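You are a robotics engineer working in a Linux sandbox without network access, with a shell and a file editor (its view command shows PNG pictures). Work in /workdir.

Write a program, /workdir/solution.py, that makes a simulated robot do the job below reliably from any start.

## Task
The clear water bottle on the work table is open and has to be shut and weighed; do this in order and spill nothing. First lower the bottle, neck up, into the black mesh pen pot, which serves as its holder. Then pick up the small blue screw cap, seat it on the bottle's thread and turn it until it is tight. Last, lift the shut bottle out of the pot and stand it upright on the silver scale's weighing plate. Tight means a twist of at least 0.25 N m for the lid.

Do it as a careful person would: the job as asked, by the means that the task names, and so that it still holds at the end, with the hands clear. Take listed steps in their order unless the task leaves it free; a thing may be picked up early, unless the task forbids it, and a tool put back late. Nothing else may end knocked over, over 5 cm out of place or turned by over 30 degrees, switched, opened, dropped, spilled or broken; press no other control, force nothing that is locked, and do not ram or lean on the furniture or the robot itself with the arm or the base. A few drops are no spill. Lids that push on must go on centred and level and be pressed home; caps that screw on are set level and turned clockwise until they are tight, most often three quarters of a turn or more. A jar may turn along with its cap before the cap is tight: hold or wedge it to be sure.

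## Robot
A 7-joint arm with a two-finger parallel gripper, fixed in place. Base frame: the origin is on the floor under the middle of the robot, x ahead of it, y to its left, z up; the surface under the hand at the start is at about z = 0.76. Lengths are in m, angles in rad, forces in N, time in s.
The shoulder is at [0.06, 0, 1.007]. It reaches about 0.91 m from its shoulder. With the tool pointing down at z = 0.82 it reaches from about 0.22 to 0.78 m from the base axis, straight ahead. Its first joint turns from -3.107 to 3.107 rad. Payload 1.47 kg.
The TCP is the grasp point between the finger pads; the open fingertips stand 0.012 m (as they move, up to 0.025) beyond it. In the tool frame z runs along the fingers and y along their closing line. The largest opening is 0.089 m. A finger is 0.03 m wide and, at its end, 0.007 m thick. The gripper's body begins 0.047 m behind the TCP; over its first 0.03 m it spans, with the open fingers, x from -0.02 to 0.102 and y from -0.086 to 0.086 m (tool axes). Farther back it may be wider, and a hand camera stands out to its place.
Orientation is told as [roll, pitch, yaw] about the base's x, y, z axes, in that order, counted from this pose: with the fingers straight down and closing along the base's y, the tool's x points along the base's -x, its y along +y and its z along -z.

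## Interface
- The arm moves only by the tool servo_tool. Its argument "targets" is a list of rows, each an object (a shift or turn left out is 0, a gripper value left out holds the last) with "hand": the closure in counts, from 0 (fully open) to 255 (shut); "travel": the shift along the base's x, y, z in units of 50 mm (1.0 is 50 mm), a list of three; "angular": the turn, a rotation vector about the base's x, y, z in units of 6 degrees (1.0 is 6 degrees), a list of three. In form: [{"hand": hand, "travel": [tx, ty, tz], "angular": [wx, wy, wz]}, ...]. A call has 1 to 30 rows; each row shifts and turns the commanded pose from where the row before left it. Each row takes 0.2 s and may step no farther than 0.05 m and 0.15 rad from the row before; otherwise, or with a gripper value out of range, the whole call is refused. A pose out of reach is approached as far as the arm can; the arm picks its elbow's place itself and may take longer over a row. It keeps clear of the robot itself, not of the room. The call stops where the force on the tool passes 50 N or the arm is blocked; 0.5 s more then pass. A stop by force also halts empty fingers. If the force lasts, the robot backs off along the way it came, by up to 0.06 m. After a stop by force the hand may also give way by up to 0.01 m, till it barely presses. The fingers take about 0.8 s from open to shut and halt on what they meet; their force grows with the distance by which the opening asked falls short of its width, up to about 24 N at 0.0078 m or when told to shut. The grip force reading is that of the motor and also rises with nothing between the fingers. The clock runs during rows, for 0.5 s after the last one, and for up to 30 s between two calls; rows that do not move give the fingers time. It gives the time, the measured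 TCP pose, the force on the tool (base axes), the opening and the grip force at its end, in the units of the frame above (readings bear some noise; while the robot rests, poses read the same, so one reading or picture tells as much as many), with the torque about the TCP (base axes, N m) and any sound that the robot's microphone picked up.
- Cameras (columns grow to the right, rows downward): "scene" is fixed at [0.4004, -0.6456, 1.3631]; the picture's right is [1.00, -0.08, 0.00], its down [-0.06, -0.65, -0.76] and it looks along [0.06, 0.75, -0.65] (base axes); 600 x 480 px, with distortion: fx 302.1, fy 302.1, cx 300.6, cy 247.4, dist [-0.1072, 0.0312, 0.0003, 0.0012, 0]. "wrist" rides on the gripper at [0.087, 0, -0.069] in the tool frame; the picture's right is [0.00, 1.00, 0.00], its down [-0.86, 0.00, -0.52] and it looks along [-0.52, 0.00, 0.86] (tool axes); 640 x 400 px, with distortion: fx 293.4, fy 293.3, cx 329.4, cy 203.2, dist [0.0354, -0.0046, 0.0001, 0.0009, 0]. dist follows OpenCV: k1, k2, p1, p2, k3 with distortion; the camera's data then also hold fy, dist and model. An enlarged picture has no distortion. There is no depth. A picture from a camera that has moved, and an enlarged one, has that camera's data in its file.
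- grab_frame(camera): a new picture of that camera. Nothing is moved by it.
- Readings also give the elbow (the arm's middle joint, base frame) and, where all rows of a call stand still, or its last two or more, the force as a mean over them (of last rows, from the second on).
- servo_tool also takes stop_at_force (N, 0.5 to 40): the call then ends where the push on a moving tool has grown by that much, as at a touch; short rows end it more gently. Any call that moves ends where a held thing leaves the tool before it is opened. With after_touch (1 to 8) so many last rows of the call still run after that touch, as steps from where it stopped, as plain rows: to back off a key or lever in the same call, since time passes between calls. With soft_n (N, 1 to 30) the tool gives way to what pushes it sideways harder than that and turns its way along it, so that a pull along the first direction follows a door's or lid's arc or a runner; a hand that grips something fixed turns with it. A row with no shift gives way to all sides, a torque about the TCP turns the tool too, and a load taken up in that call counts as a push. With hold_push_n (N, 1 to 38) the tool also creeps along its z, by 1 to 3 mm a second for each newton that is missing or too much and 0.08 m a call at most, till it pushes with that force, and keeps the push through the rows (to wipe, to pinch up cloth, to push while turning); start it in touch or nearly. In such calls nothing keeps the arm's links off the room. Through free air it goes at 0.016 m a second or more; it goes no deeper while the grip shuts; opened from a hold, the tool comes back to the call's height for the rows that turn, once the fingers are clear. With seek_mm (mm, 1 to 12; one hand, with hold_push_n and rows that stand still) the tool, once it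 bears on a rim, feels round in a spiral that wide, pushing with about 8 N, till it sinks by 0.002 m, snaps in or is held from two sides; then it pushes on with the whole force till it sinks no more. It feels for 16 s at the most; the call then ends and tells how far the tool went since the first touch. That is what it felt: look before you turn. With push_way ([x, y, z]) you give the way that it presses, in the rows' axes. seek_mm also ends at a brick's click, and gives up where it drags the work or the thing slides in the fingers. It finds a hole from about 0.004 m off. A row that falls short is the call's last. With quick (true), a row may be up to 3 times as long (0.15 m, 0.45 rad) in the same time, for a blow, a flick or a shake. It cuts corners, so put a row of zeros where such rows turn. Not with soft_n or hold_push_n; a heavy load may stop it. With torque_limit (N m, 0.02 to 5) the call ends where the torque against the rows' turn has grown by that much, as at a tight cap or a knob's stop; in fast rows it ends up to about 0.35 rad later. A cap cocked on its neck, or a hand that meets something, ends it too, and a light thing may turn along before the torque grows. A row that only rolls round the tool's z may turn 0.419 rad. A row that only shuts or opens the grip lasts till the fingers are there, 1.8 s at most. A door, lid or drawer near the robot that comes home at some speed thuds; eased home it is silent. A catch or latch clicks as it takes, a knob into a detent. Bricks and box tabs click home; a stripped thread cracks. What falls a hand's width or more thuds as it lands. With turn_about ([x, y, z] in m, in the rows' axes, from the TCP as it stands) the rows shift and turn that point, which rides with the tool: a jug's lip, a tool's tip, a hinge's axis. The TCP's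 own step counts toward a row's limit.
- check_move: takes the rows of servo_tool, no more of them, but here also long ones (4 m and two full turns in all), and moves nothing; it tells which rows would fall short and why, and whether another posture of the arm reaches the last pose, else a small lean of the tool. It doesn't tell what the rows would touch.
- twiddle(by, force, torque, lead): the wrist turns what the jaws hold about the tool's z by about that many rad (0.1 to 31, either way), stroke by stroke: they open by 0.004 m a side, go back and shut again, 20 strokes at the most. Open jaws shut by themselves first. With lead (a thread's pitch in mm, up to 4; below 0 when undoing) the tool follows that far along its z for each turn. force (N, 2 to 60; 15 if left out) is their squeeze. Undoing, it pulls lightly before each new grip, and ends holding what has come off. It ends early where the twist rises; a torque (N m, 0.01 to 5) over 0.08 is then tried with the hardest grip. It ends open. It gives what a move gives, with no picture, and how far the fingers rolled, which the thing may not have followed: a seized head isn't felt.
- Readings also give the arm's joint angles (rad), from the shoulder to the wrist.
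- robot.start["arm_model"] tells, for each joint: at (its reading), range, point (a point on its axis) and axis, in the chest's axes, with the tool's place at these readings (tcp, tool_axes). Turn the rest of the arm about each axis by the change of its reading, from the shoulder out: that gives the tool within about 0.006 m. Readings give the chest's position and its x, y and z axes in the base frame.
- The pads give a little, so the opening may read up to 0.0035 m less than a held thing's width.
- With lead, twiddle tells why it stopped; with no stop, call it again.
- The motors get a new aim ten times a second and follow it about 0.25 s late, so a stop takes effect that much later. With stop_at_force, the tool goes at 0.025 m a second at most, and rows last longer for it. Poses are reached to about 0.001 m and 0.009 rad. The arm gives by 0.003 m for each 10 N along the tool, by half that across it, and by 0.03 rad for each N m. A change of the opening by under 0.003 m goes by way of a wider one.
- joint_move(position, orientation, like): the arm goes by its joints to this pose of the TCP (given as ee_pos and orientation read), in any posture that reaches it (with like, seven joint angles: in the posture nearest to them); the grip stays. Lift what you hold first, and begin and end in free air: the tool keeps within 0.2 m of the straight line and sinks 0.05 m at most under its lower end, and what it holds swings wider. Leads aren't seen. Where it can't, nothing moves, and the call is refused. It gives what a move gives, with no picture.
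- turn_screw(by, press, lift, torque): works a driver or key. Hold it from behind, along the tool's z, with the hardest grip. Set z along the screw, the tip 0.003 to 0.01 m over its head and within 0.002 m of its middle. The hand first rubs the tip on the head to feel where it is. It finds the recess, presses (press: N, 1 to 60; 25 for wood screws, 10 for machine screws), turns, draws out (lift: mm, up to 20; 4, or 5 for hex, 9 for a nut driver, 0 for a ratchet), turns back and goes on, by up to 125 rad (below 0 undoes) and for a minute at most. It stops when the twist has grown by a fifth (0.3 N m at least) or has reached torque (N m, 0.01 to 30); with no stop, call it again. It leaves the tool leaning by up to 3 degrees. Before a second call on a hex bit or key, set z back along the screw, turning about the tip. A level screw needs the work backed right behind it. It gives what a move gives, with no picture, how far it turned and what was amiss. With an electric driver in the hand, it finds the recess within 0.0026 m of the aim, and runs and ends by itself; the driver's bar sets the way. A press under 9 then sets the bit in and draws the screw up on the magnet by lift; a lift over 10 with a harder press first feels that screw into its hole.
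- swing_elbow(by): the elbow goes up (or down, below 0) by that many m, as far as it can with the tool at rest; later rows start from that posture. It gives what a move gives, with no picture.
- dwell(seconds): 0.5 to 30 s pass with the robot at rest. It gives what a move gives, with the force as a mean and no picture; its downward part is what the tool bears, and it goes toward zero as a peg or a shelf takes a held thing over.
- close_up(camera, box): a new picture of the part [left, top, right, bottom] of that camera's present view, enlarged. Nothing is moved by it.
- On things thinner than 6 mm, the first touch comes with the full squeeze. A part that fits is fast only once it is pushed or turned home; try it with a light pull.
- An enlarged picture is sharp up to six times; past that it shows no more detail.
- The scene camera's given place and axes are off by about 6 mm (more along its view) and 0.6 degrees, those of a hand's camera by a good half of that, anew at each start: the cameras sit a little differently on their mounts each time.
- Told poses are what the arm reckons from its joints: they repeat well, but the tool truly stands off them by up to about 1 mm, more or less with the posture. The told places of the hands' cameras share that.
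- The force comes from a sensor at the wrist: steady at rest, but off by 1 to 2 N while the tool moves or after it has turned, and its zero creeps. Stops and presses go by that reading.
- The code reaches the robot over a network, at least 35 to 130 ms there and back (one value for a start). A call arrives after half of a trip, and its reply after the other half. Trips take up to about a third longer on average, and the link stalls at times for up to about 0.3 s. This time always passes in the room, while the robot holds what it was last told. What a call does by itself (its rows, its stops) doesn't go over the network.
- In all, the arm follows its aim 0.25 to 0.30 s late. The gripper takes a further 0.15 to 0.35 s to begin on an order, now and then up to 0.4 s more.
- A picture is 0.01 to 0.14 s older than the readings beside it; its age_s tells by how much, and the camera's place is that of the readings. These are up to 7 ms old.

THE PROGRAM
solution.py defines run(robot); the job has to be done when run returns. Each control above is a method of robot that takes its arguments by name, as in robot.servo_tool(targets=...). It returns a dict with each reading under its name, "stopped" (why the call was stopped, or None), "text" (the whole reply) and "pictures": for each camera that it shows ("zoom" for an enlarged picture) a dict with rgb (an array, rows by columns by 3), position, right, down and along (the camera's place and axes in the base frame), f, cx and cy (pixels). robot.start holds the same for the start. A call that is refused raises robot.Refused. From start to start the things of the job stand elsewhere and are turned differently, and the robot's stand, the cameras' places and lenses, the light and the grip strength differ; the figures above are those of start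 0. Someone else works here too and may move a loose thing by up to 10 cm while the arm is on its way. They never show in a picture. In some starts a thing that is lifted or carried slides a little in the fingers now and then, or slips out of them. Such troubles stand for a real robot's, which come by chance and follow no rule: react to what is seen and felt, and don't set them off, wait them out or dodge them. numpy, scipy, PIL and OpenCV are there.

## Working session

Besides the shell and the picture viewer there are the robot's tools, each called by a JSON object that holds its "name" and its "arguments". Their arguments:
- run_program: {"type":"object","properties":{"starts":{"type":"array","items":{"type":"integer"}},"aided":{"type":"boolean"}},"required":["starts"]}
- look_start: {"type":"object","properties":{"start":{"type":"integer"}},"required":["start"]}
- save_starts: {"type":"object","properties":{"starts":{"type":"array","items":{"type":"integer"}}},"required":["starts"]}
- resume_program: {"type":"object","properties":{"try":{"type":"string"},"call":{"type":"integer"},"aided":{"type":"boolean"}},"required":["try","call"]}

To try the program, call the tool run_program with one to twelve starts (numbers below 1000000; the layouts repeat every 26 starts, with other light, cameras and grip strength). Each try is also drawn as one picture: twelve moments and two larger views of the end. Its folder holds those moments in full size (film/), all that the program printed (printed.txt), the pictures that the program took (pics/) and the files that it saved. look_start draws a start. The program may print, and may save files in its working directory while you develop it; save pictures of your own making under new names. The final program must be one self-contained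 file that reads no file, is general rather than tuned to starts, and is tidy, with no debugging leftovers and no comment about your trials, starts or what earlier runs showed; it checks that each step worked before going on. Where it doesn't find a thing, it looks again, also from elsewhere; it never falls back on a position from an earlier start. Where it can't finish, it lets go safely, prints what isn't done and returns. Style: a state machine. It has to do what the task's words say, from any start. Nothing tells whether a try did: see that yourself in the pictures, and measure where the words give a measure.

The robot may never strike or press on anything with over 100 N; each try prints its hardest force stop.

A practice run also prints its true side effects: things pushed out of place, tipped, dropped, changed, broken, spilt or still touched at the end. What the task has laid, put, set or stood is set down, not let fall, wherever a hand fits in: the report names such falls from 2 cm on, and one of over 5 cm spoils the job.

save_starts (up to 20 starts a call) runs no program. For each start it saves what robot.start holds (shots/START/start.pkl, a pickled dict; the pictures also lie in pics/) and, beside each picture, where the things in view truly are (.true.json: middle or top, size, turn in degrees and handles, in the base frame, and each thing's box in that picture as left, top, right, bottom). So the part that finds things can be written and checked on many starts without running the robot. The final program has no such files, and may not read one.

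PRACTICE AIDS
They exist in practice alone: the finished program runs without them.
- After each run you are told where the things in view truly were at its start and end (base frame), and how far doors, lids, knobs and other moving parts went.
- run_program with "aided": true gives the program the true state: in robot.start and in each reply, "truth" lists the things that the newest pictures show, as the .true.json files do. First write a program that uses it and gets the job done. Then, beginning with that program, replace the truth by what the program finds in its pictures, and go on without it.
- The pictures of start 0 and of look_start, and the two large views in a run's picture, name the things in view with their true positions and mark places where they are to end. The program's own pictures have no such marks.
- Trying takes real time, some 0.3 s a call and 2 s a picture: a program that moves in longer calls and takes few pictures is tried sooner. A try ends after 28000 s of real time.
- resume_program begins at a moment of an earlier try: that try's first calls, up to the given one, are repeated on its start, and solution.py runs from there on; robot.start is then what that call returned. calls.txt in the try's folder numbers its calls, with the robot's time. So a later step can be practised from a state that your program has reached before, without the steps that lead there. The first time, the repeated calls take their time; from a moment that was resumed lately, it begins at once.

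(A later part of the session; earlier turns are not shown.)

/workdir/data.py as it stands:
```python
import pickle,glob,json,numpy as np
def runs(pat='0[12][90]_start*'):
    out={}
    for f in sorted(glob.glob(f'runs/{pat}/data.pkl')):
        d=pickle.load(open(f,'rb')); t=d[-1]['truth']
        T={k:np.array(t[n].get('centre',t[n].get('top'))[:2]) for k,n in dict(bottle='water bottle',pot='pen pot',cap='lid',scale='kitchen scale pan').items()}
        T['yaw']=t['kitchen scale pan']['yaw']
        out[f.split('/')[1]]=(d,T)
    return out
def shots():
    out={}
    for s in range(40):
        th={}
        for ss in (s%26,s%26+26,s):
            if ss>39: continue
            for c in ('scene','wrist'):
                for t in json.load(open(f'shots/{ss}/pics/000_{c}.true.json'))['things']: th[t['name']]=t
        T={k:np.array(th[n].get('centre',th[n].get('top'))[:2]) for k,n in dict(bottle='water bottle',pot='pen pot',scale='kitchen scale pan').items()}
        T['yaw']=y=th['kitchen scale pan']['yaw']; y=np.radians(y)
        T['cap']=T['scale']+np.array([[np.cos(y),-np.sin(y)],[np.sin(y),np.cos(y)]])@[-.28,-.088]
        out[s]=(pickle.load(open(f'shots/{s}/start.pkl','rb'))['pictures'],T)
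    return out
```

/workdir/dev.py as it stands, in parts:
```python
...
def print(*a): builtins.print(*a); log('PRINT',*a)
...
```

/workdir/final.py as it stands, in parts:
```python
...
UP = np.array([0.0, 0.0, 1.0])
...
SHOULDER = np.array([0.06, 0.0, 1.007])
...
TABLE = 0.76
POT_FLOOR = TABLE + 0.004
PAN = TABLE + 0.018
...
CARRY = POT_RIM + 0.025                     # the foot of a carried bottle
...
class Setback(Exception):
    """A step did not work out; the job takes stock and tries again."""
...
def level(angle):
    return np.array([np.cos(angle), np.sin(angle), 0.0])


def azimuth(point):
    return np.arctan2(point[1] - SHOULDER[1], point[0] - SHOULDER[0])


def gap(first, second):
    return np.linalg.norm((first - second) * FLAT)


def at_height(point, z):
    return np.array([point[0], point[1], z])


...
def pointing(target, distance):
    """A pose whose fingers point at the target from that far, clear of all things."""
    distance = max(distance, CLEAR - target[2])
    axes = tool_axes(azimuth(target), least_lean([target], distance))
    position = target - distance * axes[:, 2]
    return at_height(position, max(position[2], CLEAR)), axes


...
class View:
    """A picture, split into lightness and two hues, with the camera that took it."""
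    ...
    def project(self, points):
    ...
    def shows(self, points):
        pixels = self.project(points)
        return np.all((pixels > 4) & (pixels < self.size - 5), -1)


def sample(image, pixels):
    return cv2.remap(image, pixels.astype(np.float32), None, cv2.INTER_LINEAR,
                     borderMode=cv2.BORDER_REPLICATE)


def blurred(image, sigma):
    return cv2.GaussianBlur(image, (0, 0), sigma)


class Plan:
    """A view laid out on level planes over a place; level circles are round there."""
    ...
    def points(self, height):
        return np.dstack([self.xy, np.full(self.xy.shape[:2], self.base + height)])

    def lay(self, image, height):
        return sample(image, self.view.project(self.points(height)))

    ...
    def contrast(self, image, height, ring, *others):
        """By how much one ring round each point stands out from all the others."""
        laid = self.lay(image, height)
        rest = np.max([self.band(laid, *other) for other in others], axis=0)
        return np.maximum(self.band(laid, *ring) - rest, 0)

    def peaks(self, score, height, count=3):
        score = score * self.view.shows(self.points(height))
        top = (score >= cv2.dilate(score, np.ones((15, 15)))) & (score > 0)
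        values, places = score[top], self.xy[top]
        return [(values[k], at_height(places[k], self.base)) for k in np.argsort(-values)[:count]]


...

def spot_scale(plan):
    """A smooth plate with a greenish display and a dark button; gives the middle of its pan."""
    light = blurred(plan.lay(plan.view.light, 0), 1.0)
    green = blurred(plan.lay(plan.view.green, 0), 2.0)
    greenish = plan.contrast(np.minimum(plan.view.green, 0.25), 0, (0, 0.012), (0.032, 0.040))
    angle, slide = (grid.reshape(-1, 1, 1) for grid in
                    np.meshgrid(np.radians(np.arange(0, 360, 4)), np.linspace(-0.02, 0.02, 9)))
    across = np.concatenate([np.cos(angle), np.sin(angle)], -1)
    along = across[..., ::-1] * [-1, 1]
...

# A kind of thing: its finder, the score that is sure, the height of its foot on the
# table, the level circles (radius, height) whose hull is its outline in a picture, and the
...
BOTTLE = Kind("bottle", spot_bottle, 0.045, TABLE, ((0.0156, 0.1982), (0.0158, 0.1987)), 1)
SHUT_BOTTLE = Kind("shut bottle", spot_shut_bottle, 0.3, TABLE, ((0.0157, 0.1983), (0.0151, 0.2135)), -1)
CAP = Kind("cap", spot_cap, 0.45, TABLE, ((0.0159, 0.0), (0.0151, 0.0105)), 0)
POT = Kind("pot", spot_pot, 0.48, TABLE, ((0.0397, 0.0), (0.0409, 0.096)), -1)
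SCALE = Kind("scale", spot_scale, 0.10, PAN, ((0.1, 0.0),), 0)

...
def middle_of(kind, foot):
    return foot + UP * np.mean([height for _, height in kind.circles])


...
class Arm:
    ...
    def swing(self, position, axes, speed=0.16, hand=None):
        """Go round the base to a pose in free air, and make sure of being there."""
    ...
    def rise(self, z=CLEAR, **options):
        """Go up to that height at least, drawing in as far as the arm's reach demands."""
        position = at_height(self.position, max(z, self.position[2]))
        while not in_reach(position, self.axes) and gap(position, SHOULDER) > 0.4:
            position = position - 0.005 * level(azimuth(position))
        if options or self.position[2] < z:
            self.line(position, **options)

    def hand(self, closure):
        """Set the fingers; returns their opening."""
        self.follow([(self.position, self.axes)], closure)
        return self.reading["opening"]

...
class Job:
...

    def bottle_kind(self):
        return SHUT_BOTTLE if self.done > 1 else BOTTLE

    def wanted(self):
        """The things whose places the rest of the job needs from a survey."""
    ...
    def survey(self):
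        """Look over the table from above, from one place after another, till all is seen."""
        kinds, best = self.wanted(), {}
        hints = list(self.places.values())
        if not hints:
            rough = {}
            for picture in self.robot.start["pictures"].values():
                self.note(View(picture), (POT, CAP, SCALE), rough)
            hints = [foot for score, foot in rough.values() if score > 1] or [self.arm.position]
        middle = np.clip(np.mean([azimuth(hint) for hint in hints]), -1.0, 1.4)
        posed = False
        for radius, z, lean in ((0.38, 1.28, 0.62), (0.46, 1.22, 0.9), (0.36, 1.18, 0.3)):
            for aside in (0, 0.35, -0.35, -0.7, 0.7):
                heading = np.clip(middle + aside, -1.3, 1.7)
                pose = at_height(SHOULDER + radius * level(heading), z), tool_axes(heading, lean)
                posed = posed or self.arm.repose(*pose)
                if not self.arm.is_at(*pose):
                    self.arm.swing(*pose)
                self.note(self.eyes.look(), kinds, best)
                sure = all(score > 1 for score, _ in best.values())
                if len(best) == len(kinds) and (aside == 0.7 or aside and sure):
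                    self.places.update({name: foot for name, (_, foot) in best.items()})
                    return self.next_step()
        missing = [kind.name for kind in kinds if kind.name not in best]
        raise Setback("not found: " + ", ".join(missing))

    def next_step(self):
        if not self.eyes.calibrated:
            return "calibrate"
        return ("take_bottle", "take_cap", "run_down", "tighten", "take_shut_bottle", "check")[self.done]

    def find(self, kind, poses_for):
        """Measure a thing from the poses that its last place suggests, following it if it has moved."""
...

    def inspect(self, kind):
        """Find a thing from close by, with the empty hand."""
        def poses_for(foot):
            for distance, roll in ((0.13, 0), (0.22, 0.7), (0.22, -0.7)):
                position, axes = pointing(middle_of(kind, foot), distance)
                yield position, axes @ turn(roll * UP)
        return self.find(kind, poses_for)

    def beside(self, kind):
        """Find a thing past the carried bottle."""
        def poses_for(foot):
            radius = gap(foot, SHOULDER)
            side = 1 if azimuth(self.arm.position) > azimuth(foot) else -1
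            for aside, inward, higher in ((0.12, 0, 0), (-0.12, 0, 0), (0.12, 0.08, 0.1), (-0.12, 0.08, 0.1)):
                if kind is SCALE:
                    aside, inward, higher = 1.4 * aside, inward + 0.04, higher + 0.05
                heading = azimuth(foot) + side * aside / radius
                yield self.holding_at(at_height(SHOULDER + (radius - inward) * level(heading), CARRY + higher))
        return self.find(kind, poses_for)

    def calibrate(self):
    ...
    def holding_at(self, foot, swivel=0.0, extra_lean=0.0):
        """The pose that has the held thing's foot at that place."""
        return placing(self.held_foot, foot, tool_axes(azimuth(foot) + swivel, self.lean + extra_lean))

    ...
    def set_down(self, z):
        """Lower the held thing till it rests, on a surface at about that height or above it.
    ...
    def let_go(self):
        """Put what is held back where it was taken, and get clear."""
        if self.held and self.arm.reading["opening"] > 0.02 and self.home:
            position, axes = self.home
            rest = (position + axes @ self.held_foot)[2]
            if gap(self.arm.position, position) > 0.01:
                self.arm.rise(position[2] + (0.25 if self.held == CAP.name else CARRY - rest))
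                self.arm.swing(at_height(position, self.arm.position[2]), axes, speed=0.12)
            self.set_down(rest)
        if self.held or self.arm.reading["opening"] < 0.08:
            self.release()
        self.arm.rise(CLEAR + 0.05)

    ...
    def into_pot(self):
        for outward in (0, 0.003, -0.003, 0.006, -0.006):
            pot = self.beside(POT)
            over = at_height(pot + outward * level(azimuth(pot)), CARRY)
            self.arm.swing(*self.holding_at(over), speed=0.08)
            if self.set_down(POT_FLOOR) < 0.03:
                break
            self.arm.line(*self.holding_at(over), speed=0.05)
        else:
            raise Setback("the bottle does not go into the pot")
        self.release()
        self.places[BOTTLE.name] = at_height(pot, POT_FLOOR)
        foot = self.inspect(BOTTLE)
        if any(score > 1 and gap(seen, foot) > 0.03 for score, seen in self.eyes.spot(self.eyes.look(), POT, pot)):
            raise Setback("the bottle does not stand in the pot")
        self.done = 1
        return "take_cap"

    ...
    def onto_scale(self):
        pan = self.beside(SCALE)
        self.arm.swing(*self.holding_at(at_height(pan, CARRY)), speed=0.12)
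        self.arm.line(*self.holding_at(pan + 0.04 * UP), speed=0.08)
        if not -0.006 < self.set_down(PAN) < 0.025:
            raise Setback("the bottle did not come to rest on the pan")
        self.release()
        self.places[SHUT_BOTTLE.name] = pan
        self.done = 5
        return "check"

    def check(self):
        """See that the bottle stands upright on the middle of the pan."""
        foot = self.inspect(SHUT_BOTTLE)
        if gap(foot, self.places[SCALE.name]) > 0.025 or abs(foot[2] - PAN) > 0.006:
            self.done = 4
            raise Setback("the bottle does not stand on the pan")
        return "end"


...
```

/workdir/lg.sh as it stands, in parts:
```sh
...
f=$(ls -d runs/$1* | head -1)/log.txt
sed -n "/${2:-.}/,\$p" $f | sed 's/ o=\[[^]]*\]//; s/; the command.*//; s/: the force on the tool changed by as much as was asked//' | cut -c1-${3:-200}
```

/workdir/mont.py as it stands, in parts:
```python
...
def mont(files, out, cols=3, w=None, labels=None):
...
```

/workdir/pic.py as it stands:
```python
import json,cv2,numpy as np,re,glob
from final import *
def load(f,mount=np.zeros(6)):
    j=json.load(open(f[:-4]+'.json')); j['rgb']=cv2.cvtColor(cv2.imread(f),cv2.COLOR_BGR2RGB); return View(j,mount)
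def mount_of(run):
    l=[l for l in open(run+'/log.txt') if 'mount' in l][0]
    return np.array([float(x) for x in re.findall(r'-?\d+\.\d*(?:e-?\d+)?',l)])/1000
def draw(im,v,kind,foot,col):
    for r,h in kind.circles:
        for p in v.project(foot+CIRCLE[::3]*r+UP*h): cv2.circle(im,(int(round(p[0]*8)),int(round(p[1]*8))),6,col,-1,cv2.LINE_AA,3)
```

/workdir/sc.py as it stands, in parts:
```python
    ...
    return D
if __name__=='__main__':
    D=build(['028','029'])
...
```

View /workdir/v/a2.png

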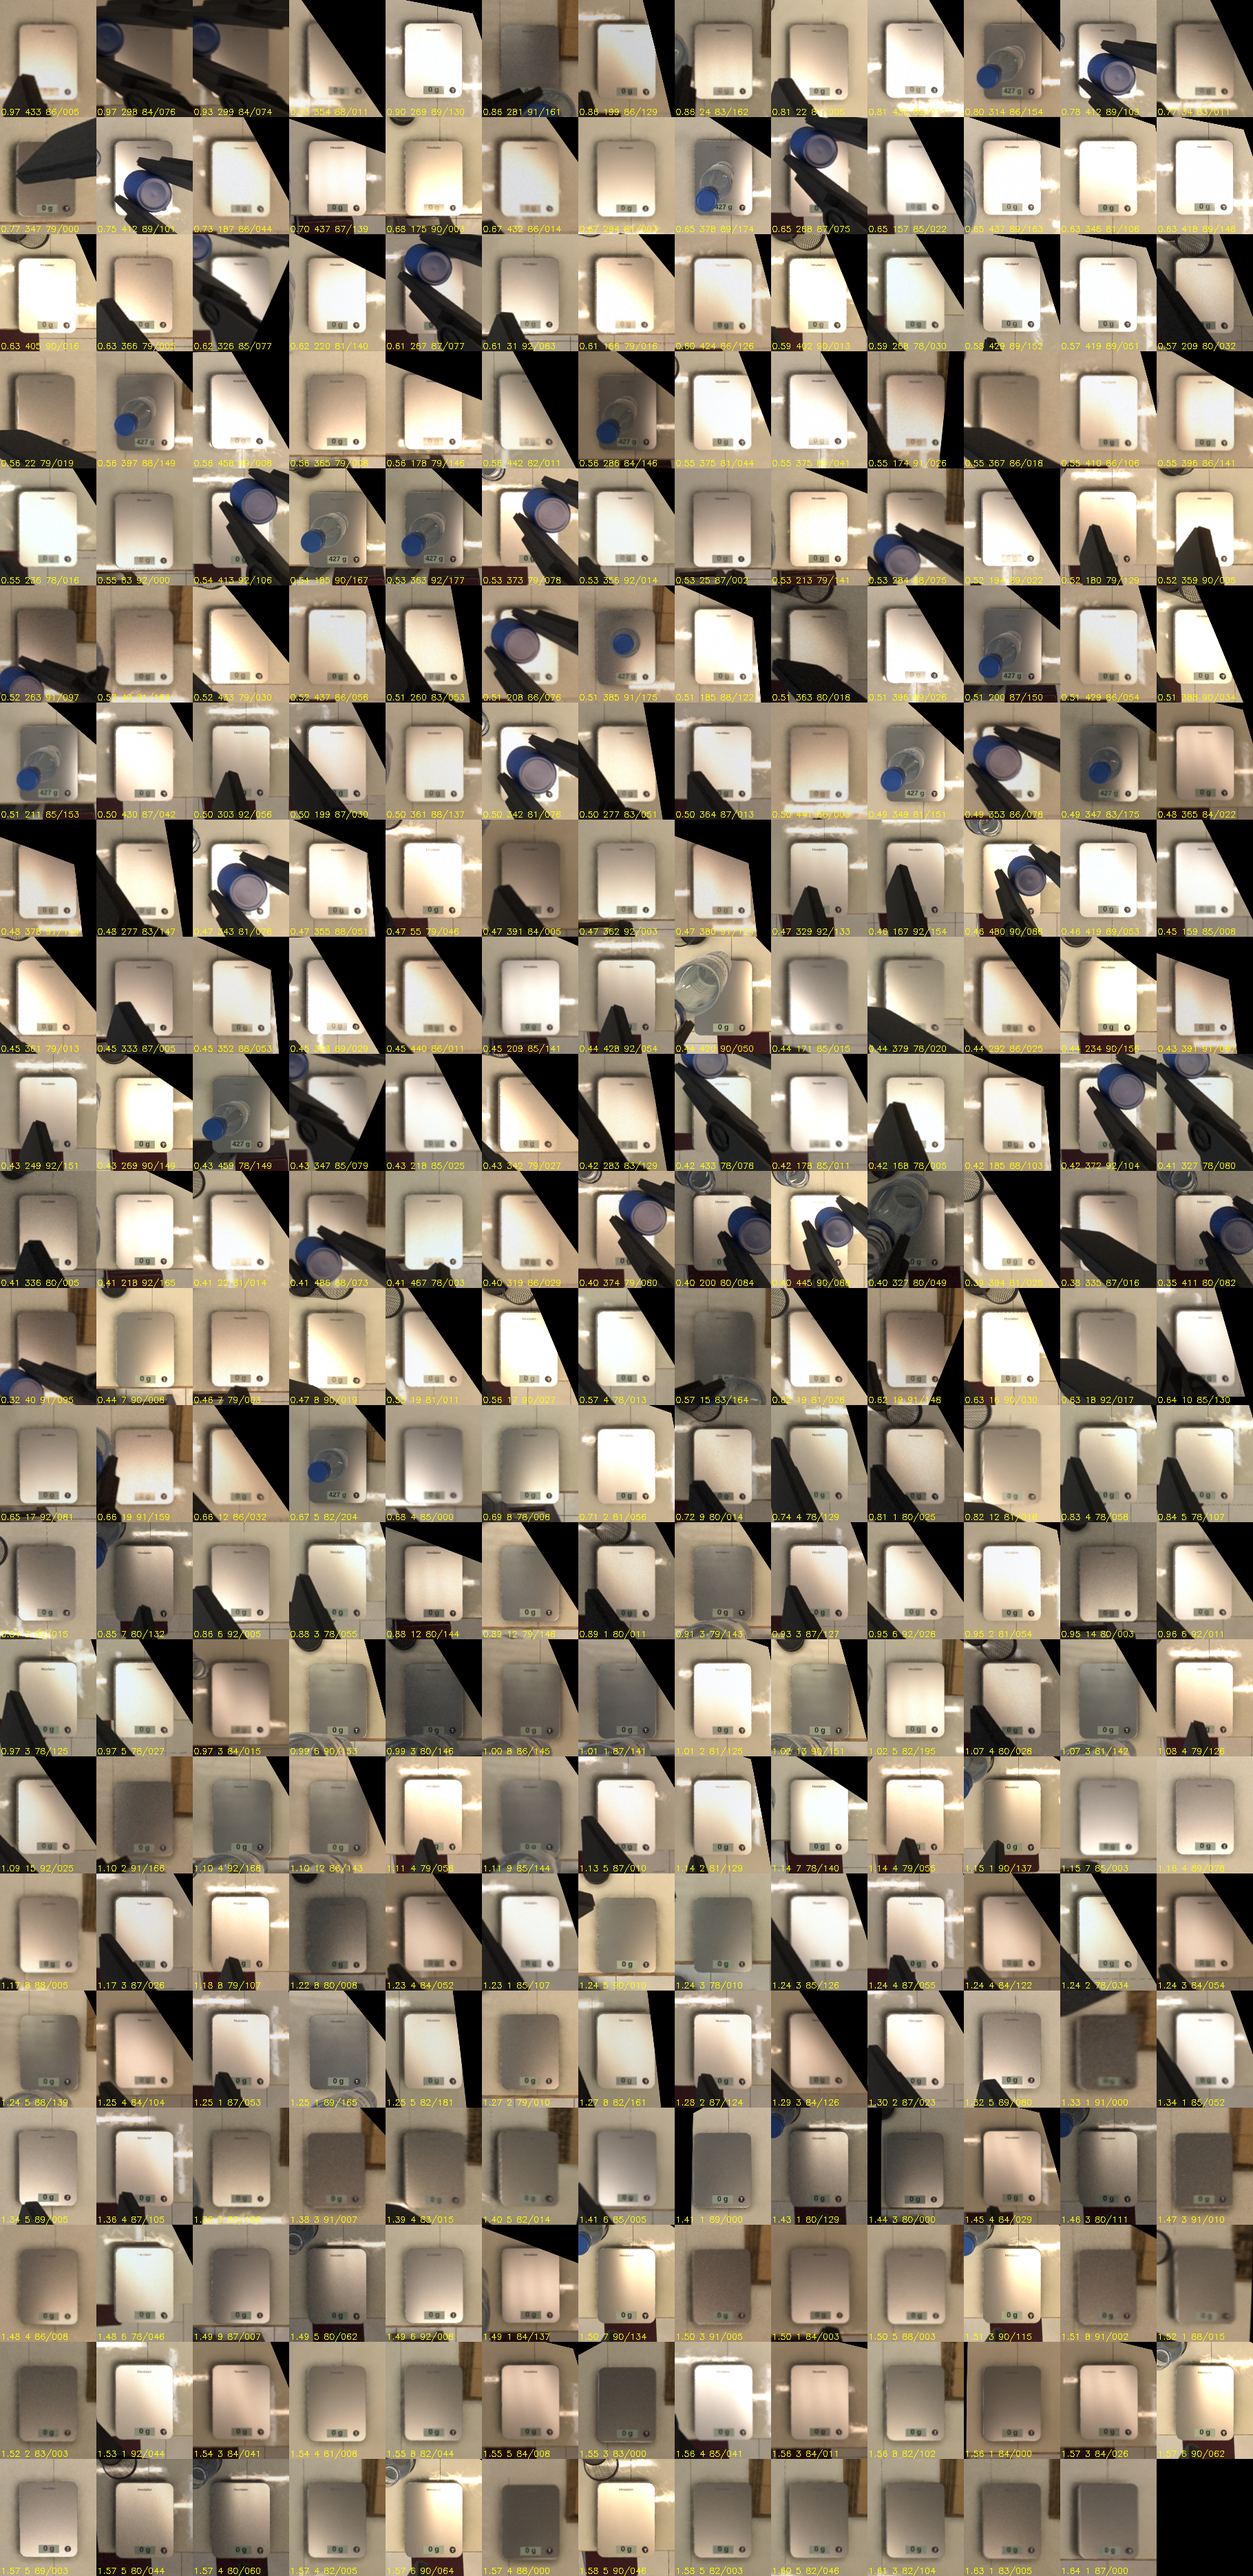

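```bash
cd /workdir && cat > sc3.py <<'E'
import pickle,sys,time
from pic import *
def segment(a,b,n):
    return np.linspace(a,b,n), np.full(n,1j*(b-a)/abs(b-a))
def frame(middle,half,corner,n):
    """points and normals on the straight parts of a rectangle"""
    w,h=half.real,half.imag
    parts=[segment(middle+s*(w+1j*(corner-h)),middle+s*(w+1j*(h-corner)),n) for s in(1,-1)]+[segment(middle+s*(corner-w+1j*h),middle+s*(w-corner+1j*h),n) for s in(1,-1)]
    return [np.concatenate(x) for x in zip(*parts)]
BUTTON=0.055-0.104j
OUT=frame(-0.018j,0.0845+0.1095j,0.02,12)
DISP=frame(-0.104j,0.031+0.012j,0.004,5)
ring=np.exp(2j*np.pi*np.arange(12)/12)
RING=(BUTTON+0.0095*ring,ring)
def spot2(plan,dbg=False):
    v=plan.view
    laid=[blurred(plan.lay(im,0),0.7)*k for im,k in((v.light,1),(v.blue,0.7),(v.green,1))]
    slopes=[cv2.Sobel(l,-1,1,0)+1j*cv2.Sobel(l,-1,0,1) for l in laid]
    sq=sum(s*s for s in slopes); power=sum(np.abs(s)**2 for s in slopes)
    seen=v.shows(plan.points(0))
    floor=max(4*np.median(power[seen]) if seen.any() else 0,1e-3)
    sq=sq/(power+floor)*seen
    grain=blurred(np.dstack([sq.real,sq.imag]).astype(np.float32),1.0)
    busy=(power/(power+4*floor)).astype(np.float32)
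    dark=plan.contrast(-v.light,0,(0,0.009),(0.012,0.016))
    # round: edges all round
    k=np.mgrid[-7:8,-7:8]*plan.STEP; z=k[1]+1j*k[0]; w=np.exp(-((abs(z)-0.0095)/0.002)**2); ker=w*np.exp(2j*np.angle(z))/w.sum()
    rnd=cv2.filter2D(sq.real.astype(np.float32),-1,ker.real)+cv2.filter2D(sq.imag.astype(np.float32),-1,ker.imag)
    seeds=plan.peaks(np.minimum(dark,0.1)*np.maximum(rnd,0),0,30)
    spin=np.exp(1j*np.radians(np.arange(0,360,1.5)))[:,None]
    org=complex(*plan.xy[0,0])
    g=np.linspace(-.06,.06,7); inner=(g[:,None]+1j*(g-0.005)).ravel()
    out=[]
    for val,seed in seeds:
        pans=complex(*seed[:2])-BUTTON*spin
        def at(im,pts):
            p=(pans+pts*spin-org)/plan.STEP
            return sample(im,np.dstack([p.real,p.imag]))
        def agree(pts,nrm):
            e=at(grain,pts); return ((e[...,0]+1j*e[...,1])/(nrm*spin)**2).real.mean(1)
        o,d=agree(*OUT),agree(*DISP)
        cl=at(busy,inner).mean(1)
        s=np.maximum(o,0)*np.sqrt(np.maximum(d+0.1,0))*np.sqrt(val/0.1)*(1-cl)
        k=s.argmax()
        out.append((s[k],np.array([pans[k,0].real,pans[k,0].imag,plan.base]),o[k],d[k],val/0.1,cl[k]))
    return sorted(out,key=lambda f:-f[0])
if __name__=='__main__':
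    D=pickle.load(open('sc.pkl','rb')); ims=[]; F=[]
    for d in D:
        v=load(d['f'],d['mount'])
        t=time.time(); r=spot2(Plan(v,d['pan']+[0.013,0.021,0],0.4)); t=time.time()-t
        good=[x for x in r if gap(x[1],d['pan'])<0.015]; bad=[x for x in r if gap(x[1],d['pan'])>=0.015]
        if bad: F.append((bad[0][0],d['f'],gap(bad[0][1],d['pan']),bad[0][2:]))
        if d['n']<3: continue
        s=good[0] if good else (0,d['pan'],0,0,0,0)
        im=cv2.imread(d['f']); g=np.mgrid[0.13:-0.17:-0.002,-0.13:0.13:0.002]; y=d['yaw']
        P=d['pan']+g[1][...,None]*[np.cos(y),np.sin(y),0]+g[0][...,None]*[-np.sin(y),np.cos(y),0]
        w=cv2.remap(im,v.project(P).astype(np.float32),None,cv2.INTER_LINEAR)
        cv2.putText(w,f"{s[0]:.2f} {gap(s[1],d['pan'])*1000:.0f}",(1,12),0,0.4,(0,0,255),1)
        cv2.putText(w,' '.join(f"{x*100:.0f}" for x in s[2:]),(1,147),0,0.45,(0,0,255),1); ims.append((s[0],w,gap(s[1],d['pan'])))
    ims.sort(key=lambda x:x[0])
    from mont import mont
    mont([x[1] for x in ims[:84]],'v/a2.png',14,None,['']*84)
    print(t,np.round(np.percentile([x[0] for x in ims],[5,10,20,30,50,80]),3),np.percentile([x[2] for x in ims],[50,90,99]))
    for f in sorted(F,key=lambda f:-f[0])[:8]: print(round(f[0],3),f[1],round(f[2],3),np.round(f[3],2))
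E
python sc3.py
```

```text
0.10276246070861816 [0.001 0.103 0.318 0.385 0.496 0.644] [0.00223607 0.00412311 0.00991116]
0.214 runs/028_start85/pics/141_wrist.png 0.049 [0.49 0.25 0.73 0.13]
0.206 runs/029_start92/pics/165_wrist.png 0.045 [0.51 0.27 0.68 0.2 ]
0.199 runs/029_start90/pics/003_wrist.png 0.175 [0.44 0.15 0.9  0.05]
0.195 runs/028_start85/pics/022_wrist.png 0.177 [0.5  0.12 0.77 0.05]
0.194 runs/028_start85/pics/008_wrist.png 0.177 [0.49 0.12 0.78 0.05]
0.193 runs/029_start87/pics/053_wrist.png 0.177 [0.44 0.14 0.88 0.03]
0.19 runs/029_start79/pics/141_wrist.png 0.055 [0.45 0.28 0.71 0.2 ]
0.187 runs/029_start87/pics/055_wrist.png 0.177 [0.44 0.13 0.86 0.03]
```

View /workdir/v/a2.png

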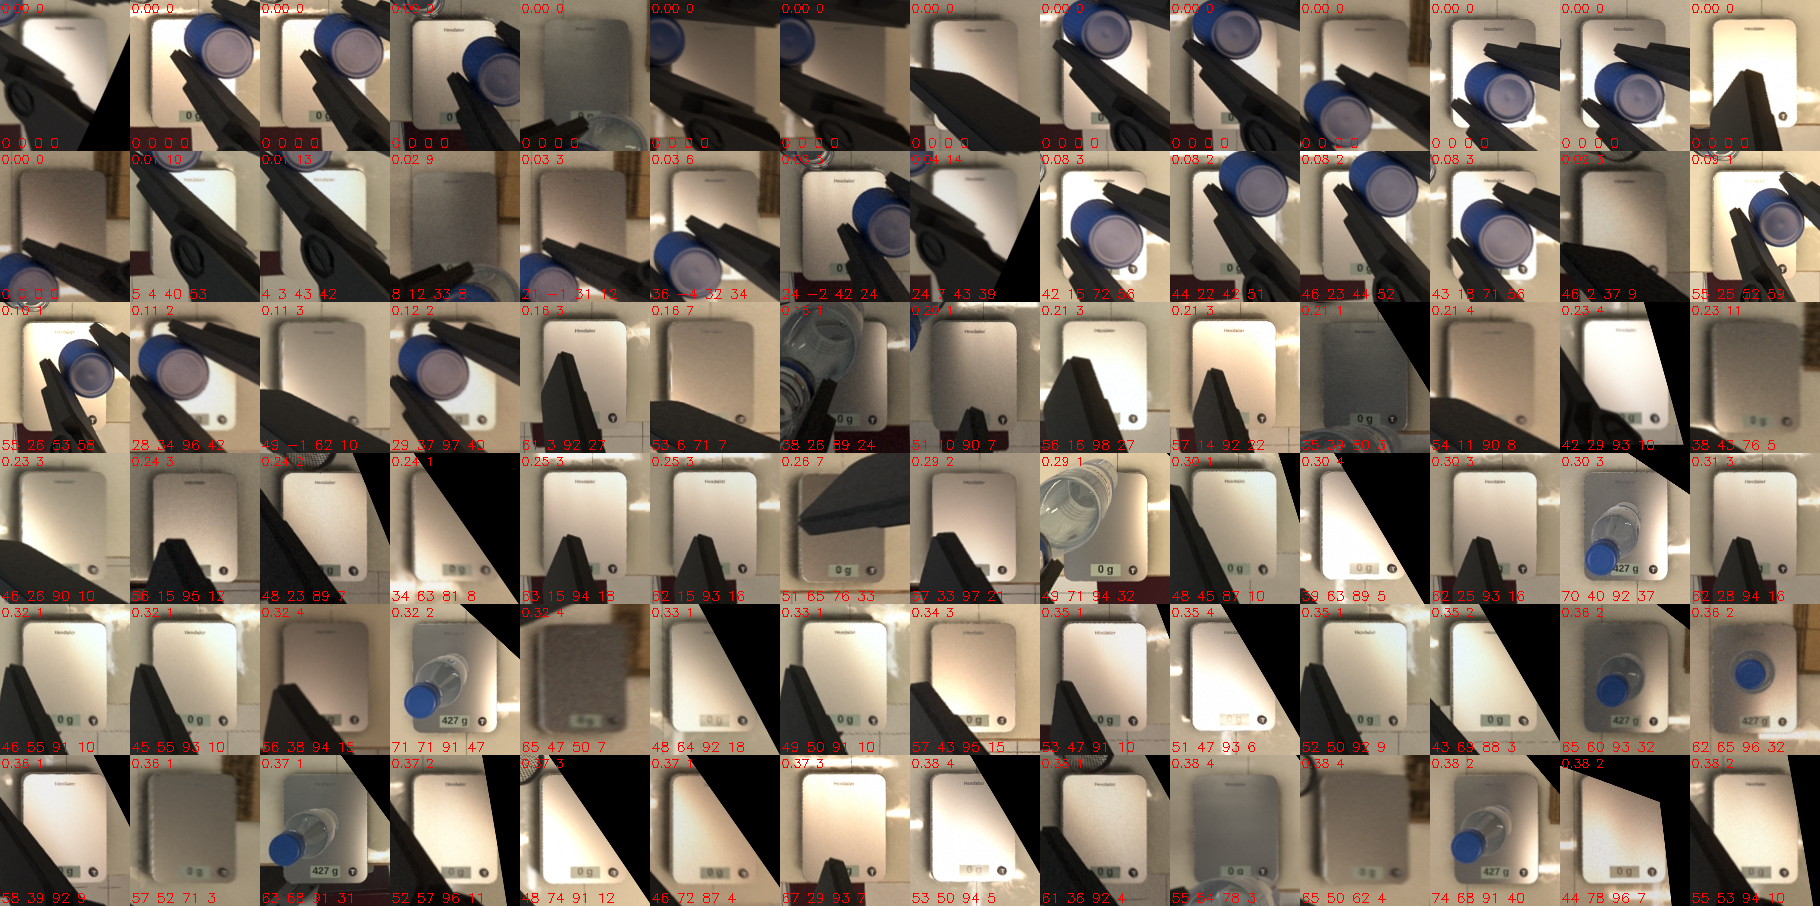

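```bash
cd /workdir && cat > sc4.py <<'E'
import pickle,sys,time
from pic import *
import data
from sc3 import spot2
R=[]
def add(name,v,pan):
    r=spot2(Plan(v,at_height(SHOULDER,PAN),0.96))
    R.append((name,[(gap(x[1],pan),*x[2:]) for x in r]))
for s,(P,T) in data.shots().items():
    for c,p in P.items(): add(f'shot{s}{c}',View(p),np.array([*T['scale'],PAN]))
for d in pickle.load(open('sc.pkl','rb')):
    if d['z']>1.25: add(d['f'],load(d['f'],d['mount']*0),d['pan'])
pickle.dump(R,open('sc4.pkl','wb')); print(len(R))
E
time python sc4.py; cat > sc5.py <<'E'
import pickle,numpy as np
R=pickle.load(open('sc4.pkl','rb'))
for nm,f in dict(a=lambda o,d,v,c:max(o,0)*np.sqrt(max(d+.1,0)*v)*(1-c),b=lambda o,d,v,c:max(o,0)*np.sqrt(max(d+.1,0)*v),c=lambda o,d,v,c:np.cbrt(max(o,0)*max(d,0)*v),d=lambda o,d,v,c:max(o,0)*np.sqrt(max(d,0)*v)).items():
    G=np.array([max([f(*x[1:]) for x in r if x[0]<0.03],default=0) for n,r in R]); B=np.array([max([f(*x[1:]) for x in r if x[0]>=0.03],default=0) for n,r in R])
    sc=np.array(['scene' in n for n,r in R])
    print(nm,'false',np.round(np.sort(B)[::-1][:5],2),R[B.argmax()][0],'above 1.25x:',(G[~sc]>1.25*B.max()).sum(),(G[sc]>1.25*B.max()).sum(),'of',(G[~sc]>0.05).sum(),(G[sc]>0.05).sum(),np.round(np.percentile(G[~sc&(G>0.05)],[10,25,50,75]),2))
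E
python sc5.py
```

```text
148
a false [0.4  0.19 0.19 0.19 0.18] shot25scene above 1.25x: 64 29 of 95 39 [0.32 0.47 0.58 0.65]
b false [0.42 0.22 0.21 0.2  0.2 ] shot25scene above 1.25x: 68 32 of 95 39 [0.36 0.52 0.63 0.72]
c false [0.57 0.44 0.43 0.43 0.43] shot25scene above 1.25x: 64 31 of 95 39 [0.59 0.69 0.78 0.82]
d false [0.38 0.18 0.18 0.17 0.17] shot25scene above 1.25x: 71 32 of 94 39 [0.34 0.48 0.6  0.68]
real	1m4.829s
user	0m56.070s
sys	0m10.420s
```

```bash
cd /workdir && python - <<'E'
import pickle,json,glob
R=pickle.load(open('sc4.pkl','rb'))
print([[round(y,3) for y in x] for x in dict(R)['shot25scene'][:2]])
names={}
for f in glob.glob('shots/*/pics/*.true.json'):
    for t in json.load(open(f))['things']: names.setdefault(t['name'],t.get('size'))
print(names)
E
grep -B3 -A3 -h "left the tool" runs/02[89]*/log.txt | sed 's/ o=\[[^]]*\]//; s/; the command.*//' | cut -c1-230 | head -70
```

```text
[[np.float64(0.032), np.float64(0.795), np.float64(0.474), np.float32(0.489), np.float32(0.04)], [np.float64(0.31), np.float64(0.254), np.float64(0.142), np.float32(0.72), np.float32(0.058)]]
{'water bottle': [0.064, 0.064, 0.213], 'pen pot': [0.08, 0.08, 0.098], 'kitchen scale pan': [0.146, 0.14], 'lid': [0.032, 0.032, 0.013], 'kraft box right lip tab': None, 'kraft box right lid flap': None, 'kraft box lid lip': None, 'kraft box right side wall': None, 'kraft box front wall': None, 'kraft box lid': None, 'kitchen scale': [0.17, 0.22, 0.018], 'kitchen scale tare button': None, 'kraft box left lip tab': None, 'kraft box left lid flap': None}
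  30 servo n3  t=37 p=[ 0.596  -0.0019  0.9882] F=[-0.1 -0.1 -4.6] T=[ 0.02 -0.02  0.  ] w=0.0256 g=27.7
      TRUE bottle [0.6, -0.003, 0.881] y159.0 t0
  31 dwell n0  t=38 p=[ 0.5961 -0.0019  0.988 ] F=[-0.3 -0.2 -4.8] T=[ 0.04 -0.05  0.01] w=0.0256 g=28.0
  32 servo n10  t=40 p=[ 0.5963 -0.0027  1.0563] F=[-0.2  0.   0.7] T=[ 0.01 -0.01 -0.01] w=0.0 g=21.4 stopped in row 8: the held thing left the tool
      TRUE bottle [0.601, -0.003, 0.866] y165.0 t0
PRINT take_bottle: stopped in row 8: the held thing left the tool
STATE recover
  33 servo n1  t=42 p=[ 0.596  -0.0027  1.0545] F=[-0.1 -0.2  0.1] T=[0.02 0.   0.  ] w=0.0536 g=0.1
  34 servo n4  t=43 p=[ 0.5959 -0.0027  1.0954] F=[ 0.  -0.3 -0.4] T=[ 0.05 -0.01  0.02] w=0.0536 g=0.0
--
  79 servo n12  t=100 p=[ 0.3792 -0.2081  1.0498] F=[ 0.4 -0.2 -0.3] T=[0.02 0.05 0.  ] w=0.0312 g=28.0
      TRUE lid [0.38, -0.209, 1.027] y-90.0 t0
STATE seat_cap
  80 servo n15  t=103 p=[ 0.6078 -0.1969  1.0304] F=[ 0.   0.3 -2.1] T=[ 0.   -0.03  0.01] w=0.0 g=23.3 heard: thud stopped in row 12: the held thing left the tool
      TRUE lid [0.575, -0.206, 0.766] y-106.0 t0
PRINT seat_cap: stopped in row 12: the held thing left the tool
STATE recover
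  81 servo n1  t=104 p=[ 0.6074 -0.1983  1.0321] F=[-0.1 -0.2  0.1] T=[ 0.03 -0.01 -0.01] w=0.0541 g=0.2
  82 servo n4  t=106 p=[ 0.608  -0.1988  1.0725] F=[-0.1  0.1 -0.4] T=[-0.01 -0.03 -0.01] w=0.0541 g=0.3
--
    held cap seen [-0.1179 -0.773  27.6242] believed [ 0.0529  0.1861 26.601 ]
  58 servo n4  t=71 p=[0.0997 0.3872 0.8176] F=[ 0.1  0.1 -0.3] T=[-0.03  0.01  0.  ] w=0.0312 g=28.9
      TRUE lid [0.099, 0.386, 0.797] y0.0 t0
  59 servo n12  t=74 p=[0.0993 0.3866 1.0164] F=[-0.2  0.3  0.9] T=[-0.04 -0.02  0.  ] w=0.0 g=20.7 heard: thud stopped in row 11: the held thing left the tool
      TRUE lid [0.088, 0.398, 0.766] y-6.0 t0
PRINT take_cap: stopped in row 11: the held thing left the tool
STATE recover
  60 servo n1  t=75 p=[0.0994 0.3859 1.0142] F=[-0.1  0.1  0. ] T=[-0.02 -0.03 -0.01] w=0.0536 g=0.2
  61 servo n4  t=77 p=[0.0991 0.3859 1.0542] F=[-0.2  0.2 -0.4] T=[-0.02 -0.02  0.01] w=0.0536 g=0.0
--
  61 servo n12  t=80 p=[0.1494 0.2956 1.0499] F=[-0.1  0.  -0.1] T=[ 0.   -0.02  0.  ] w=0.0307 g=0.1
      TRUE lid [0.15, 0.3, 0.779] y-18.0 t3
STATE seat_cap
  62 servo n14  t=81 p=[0.1583 0.3168 1.0477] F=[ 0.6  2.  -0.9] T=[-0.2   0.08  0.01] w=0.0 g=22.9 heard: thud stopped in row 3: the held thing left the tool
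      TRUE lid [0.154, 0.3, 0.766] y-19.0 t0
PRINT seat_cap: stopped in row 3: the held thing left the tool
STATE recover
  63 servo n1  t=83 p=[0.158  0.3153 1.0479] F=[ 0.1  0.2 -0.1] T=[-0.03  0.01  0.  ] w=0.0536 g=0.0
  64 servo n4  t=84 p=[0.1577 0.315  1.0882] F=[0.1 0.2 0.3] T=[-0.03  0.02  0.  ] w=0.0536 g=0.0
```

View /workdir/runs/029_start81/film.png

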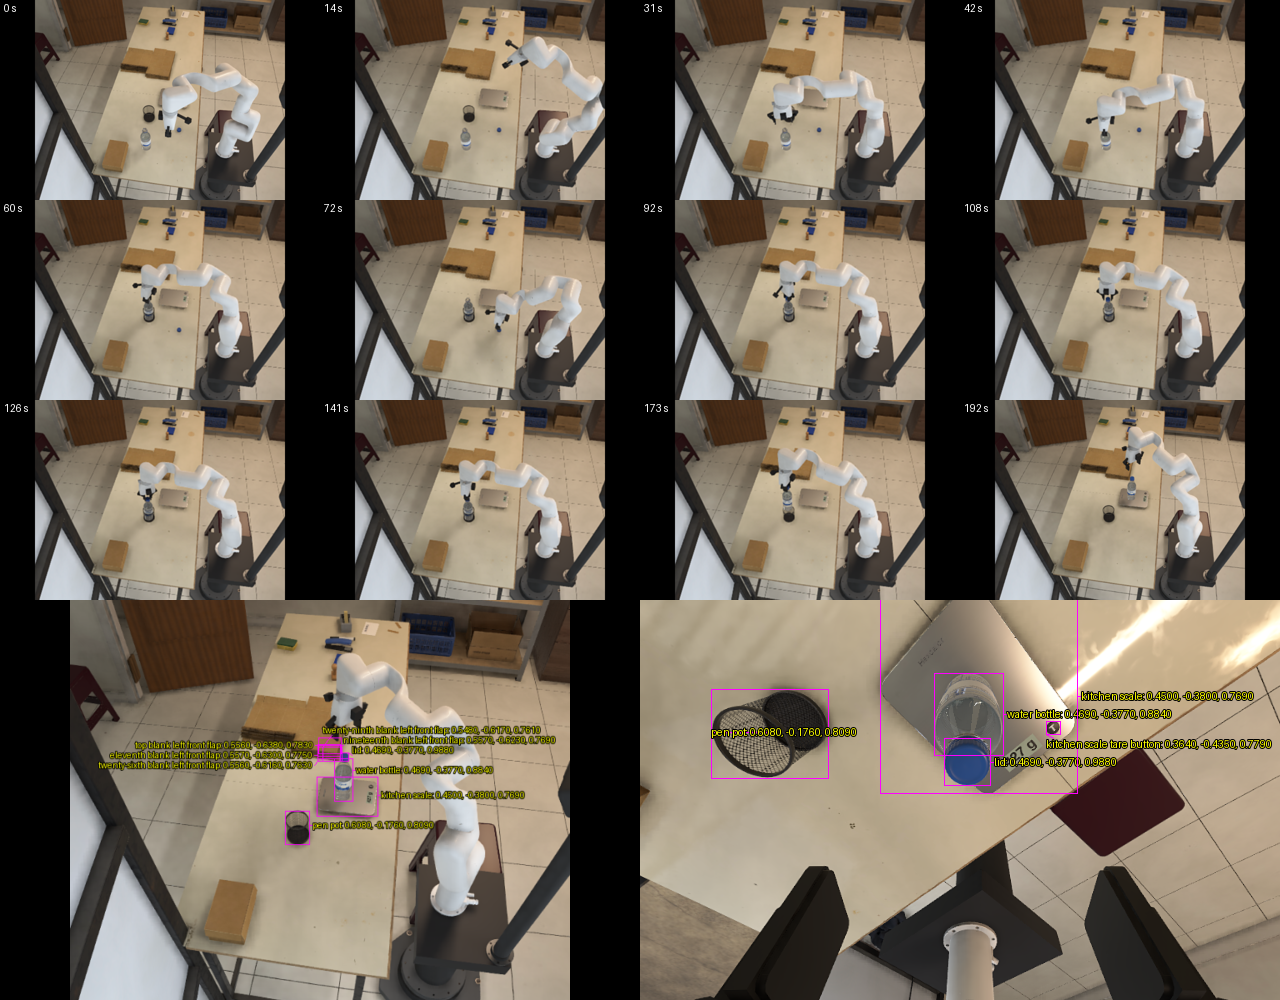

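```bash
cd /workdir && cp final.py final_v1.py && python - <<'E'
s=open('final.py').read()
def rep(a,b,cnt=1):
    global s
    assert s.count(a)==cnt,(s.count(a),a)
    s=s.replace(a,b)
i=s.index('def spot_scale(plan):'); j=s.index('# A kind of thing:')
s=s[:i]+'''def frame(middle, half, corner, count):
    """Points on the straight sides of a rectangle, and their normals, as complex numbers."""
    along = np.linspace(-1, 1, count)
    upright, across = half.real + 1j * along * (half.imag - corner), along * (half.real - corner) + 1j * half.imag
    return middle + np.concatenate([upright, -upright, across, -across]), np.repeat([1, 1j], 2 * count)


def spot_scale(plan):
    """The edges of a plate, a display and a round, dark button; gives the middle of the pan."""
    view, button = plan.view, 0.055 - 0.104j
    plate, display = frame(-0.018j, 0.0845 + 0.1095j, 0.02, 12), frame(-0.104j, 0.031 + 0.012j, 0.004, 5)

    # The squared slope tells the direction of an edge, whichever of its sides is the brighter.
    laid = [blurred(plan.lay(image, 0), 0.7) for image in (view.light, 0.7 * view.blue, view.green)]
    slopes = np.array([cv2.Sobel(image, -1, 1, 0) + 1j * cv2.Sobel(image, -1, 0, 1) for image in laid])
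    power, shown = (np.abs(slopes) ** 2).sum(0), view.shows(plan.points(0))
    if not shown.any():
        return []
    edges = (slopes ** 2).sum(0) * shown / (power + max(4 * np.median(power[shown]), 1e-3))
    edges = np.dstack([edges.real, edges.imag]).astype(np.float32)

    y, x = np.mgrid[-7:8, -7:8] * plan.STEP
    ring = np.exp(-((np.hypot(x, y) - 0.0095) / 0.002) ** 2)
    ring = ring / ring.sum() * np.exp(2j * np.arctan2(y, x))
    roundness = cv2.filter2D(edges[..., 0], -1, ring.real) + cv2.filter2D(edges[..., 1], -1, ring.imag)
    darkness = np.minimum(10 * plan.contrast(-view.light, 0, (0, 0.009), (0.012, 0.016)), 1)
    edges = blurred(edges, 1.0)
    spins = np.exp(1j * np.radians(np.arange(0, 360, 1.5)))[:, None]

    def agreement(pans, points, normals):
        cells = (pans + points * spins - complex(*plan.xy[0, 0])) / plan.STEP
        found = sample(edges, np.dstack([cells.real, cells.imag])) @ [1, 1j]
        return np.maximum((found / (normals * spins) ** 2).real.mean(1), 0)

    fits = []
    for likeness, seed in plan.peaks(darkness * roundness, 0, 30):
        pans = complex(*seed[:2]) - button * spins
        score = agreement(pans, *plate) * np.sqrt(agreement(pans, *display) * likeness)
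        pan = pans[score.argmax(), 0]
        fits.append((score.max(), np.array([pan.real, pan.imag, plan.base])))
    return sorted(fits, key=lambda fit: -fit[0])[:3]


'''+s[j:]
rep('spot_scale, 0.10, PAN','spot_scale, 0.27, PAN')
open('final.py','w').write(s)
E
cat > sc6.py <<'E'
import pickle
from pic import *
D=pickle.load(open('sc.pkl','rb')); G=[];B=[]
for d in D:
    v=load(d['f'],d['mount'])
    r=spot_scale(Plan(v,d['pan']+[0.013,0.021,0],0.28))
    g=max([s for s,p in r if gap(p,d['pan'])<0.015],default=0); b=max([s for s,p in r if gap(p,d['pan'])>=0.015],default=0)
    B.append(b)
    if d['n']>=3: G.append(g)
print(np.round(np.percentile(G,[5,10,15,20,30,50,80]),2),np.round(np.sort(B)[::-1][:6],2))
E
python sc6.py
```

```text
[0.   0.14 0.22 0.33 0.4  0.52 0.66] [0.22 0.2  0.19 0.19 0.18 0.18]
```

```bash
cd /workdir && python - <<'E'
s=open('final.py').read()
def rep(a,b,cnt=1):
    global s
    assert s.count(a)==cnt,(s.count(a),a)
    s=s.replace(a,b)
rep('''    def inspect(self, kind):
        """Find a thing from close by, with the empty hand."""
        def poses_for(foot):
            for distance, roll in ((0.13, 0), (0.22, 0.7), (0.22, -0.7)):
                position, axes = pointing(middle_of(kind, foot), distance)
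''','''    def inspect(self, kind, farther=0.0):
        """Find a thing from close by, with the empty hand."""
        def poses_for(foot):
            for distance, roll in ((0.13, 0), (0.22, 0.7), (0.22, -0.7)):
                position, axes = pointing(middle_of(kind, foot), distance + farther)
''')
rep('''    def beside(self, kind):
        """Find a thing past the carried bottle."""
        def poses_for(foot):
            radius = gap(foot, SHOULDER)
            side = 1 if azimuth(self.arm.position) > azimuth(foot) else -1
            for aside, inward, higher in ((0.12, 0, 0), (-0.12, 0, 0), (0.12, 0.08, 0.1), (-0.12, 0.08, 0.1)):
                if kind is SCALE:
                    aside, inward, higher = 1.4 * aside, inward + 0.04, higher + 0.05
                heading = azimuth(foot) + side * aside / radius
                yield self.holding_at(at_height(SHOULDER + (radius - inward) * level(heading), CARRY + higher))
        return self.find(kind, poses_for)
''','''    def beside(self, kind, aside):
        """Find a thing past the carried bottle, which is held about that far to its side."""
        def poses_for(foot):
            radius = gap(foot, SHOULDER)
            side = np.copysign(aside, azimuth(self.arm.position) - azimuth(foot))
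            for share, outward, higher in ((1, 0.025, 0), (1.3, 0, 0), (-1, 0.025, 0), (1, -0.05, 0.06)):
                heading = azimuth(foot) + share * side / radius
                yield self.holding_at(at_height(SHOULDER + (radius + outward) * level(heading), CARRY + higher))
        return self.find(kind, poses_for)
''')
rep('self.beside(POT)','self.beside(POT, 0.12)')
rep('self.beside(SCALE)','self.beside(SCALE, 0.15)')
rep('''        if self.held and self.arm.reading["opening"] > 0.02 and self.home:
            position, axes = self.home
            rest = (position + axes @ self.held_foot)[2]
            if gap(self.arm.position, position) > 0.01:
                self.arm.rise(position[2] + (0.25 if self.held == CAP.name else CARRY - rest))
                self.arm.swing(at_height(position, self.arm.position[2]), axes, speed=0.12)
            self.set_down(rest)
''','''        if self.held and self.arm.reading["opening"] > 0.02:
            position, axes = self.home
            rest = (position + axes @ self.held_foot)[2]
            lifted = position + UP * (0.25 if self.held == CAP.name else CARRY - rest)
            for aside in (0, 0.1, -0.1):
                place = lifted + aside * level(azimuth(position) + np.pi / 2)
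                if gap(self.arm.position, place) > 0.01:
                    self.arm.rise(place[2])
                    self.arm.swing(place, axes, speed=0.12)
                if self.set_down(min(rest, TABLE)) < 0.03:
                    break
''')
rep('''        if gap(foot, self.places[SCALE.name]) > 0.025 or abs(foot[2] - PAN) > 0.006:
            self.done = 4
            raise Setback("the bottle does not stand on the pan")
        return "end"
''','''        if gap(foot, self.inspect(SCALE, farther=0.2)) > 0.03:
            raise Setback("the bottle does not stand on the middle of the pan")
        self.done = 5
        return "end"
''')
rep('''        self.places[SHUT_BOTTLE.name] = pan
        self.done = 5
''','''        self.places[SHUT_BOTTLE.name] = pan
''')
rep('"take_shut_bottle", "check")[self.done]','"take_shut_bottle")[self.done]')
rep('''                    self.places.update({name: foot for name, (_, foot) in best.items()})
                    return self.next_step()
''','''                    self.places.update({name: foot for name, (_, foot) in best.items()})
                    for name in best.keys() - {POT.name, SCALE.name}:
                        self.places[name] = self.footing(self.places[name])
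                    return self.next_step()
''')
rep('''    def next_step(self):
''','''    def footing(self, place):
        """That place, at the height of what a thing stands on there."""
        for kind, radius, z in ((POT, 0.03, POT_FLOOR), (SCALE, 0.085, PAN)):
            if gap(place, self.places[kind.name]) < radius:
                return at_height(place, z)
        return at_height(place, TABLE)

    def next_step(self):
''')
rep('''    def bottle_kind(self):
        return SHUT_BOTTLE if self.done > 1 else BOTTLE

''','')
open('final.py','w').write(s)
E
cat final.py dev.py > solution.py; python -c "import solution"; rm -f log.txt
```

```text
(no output)
```

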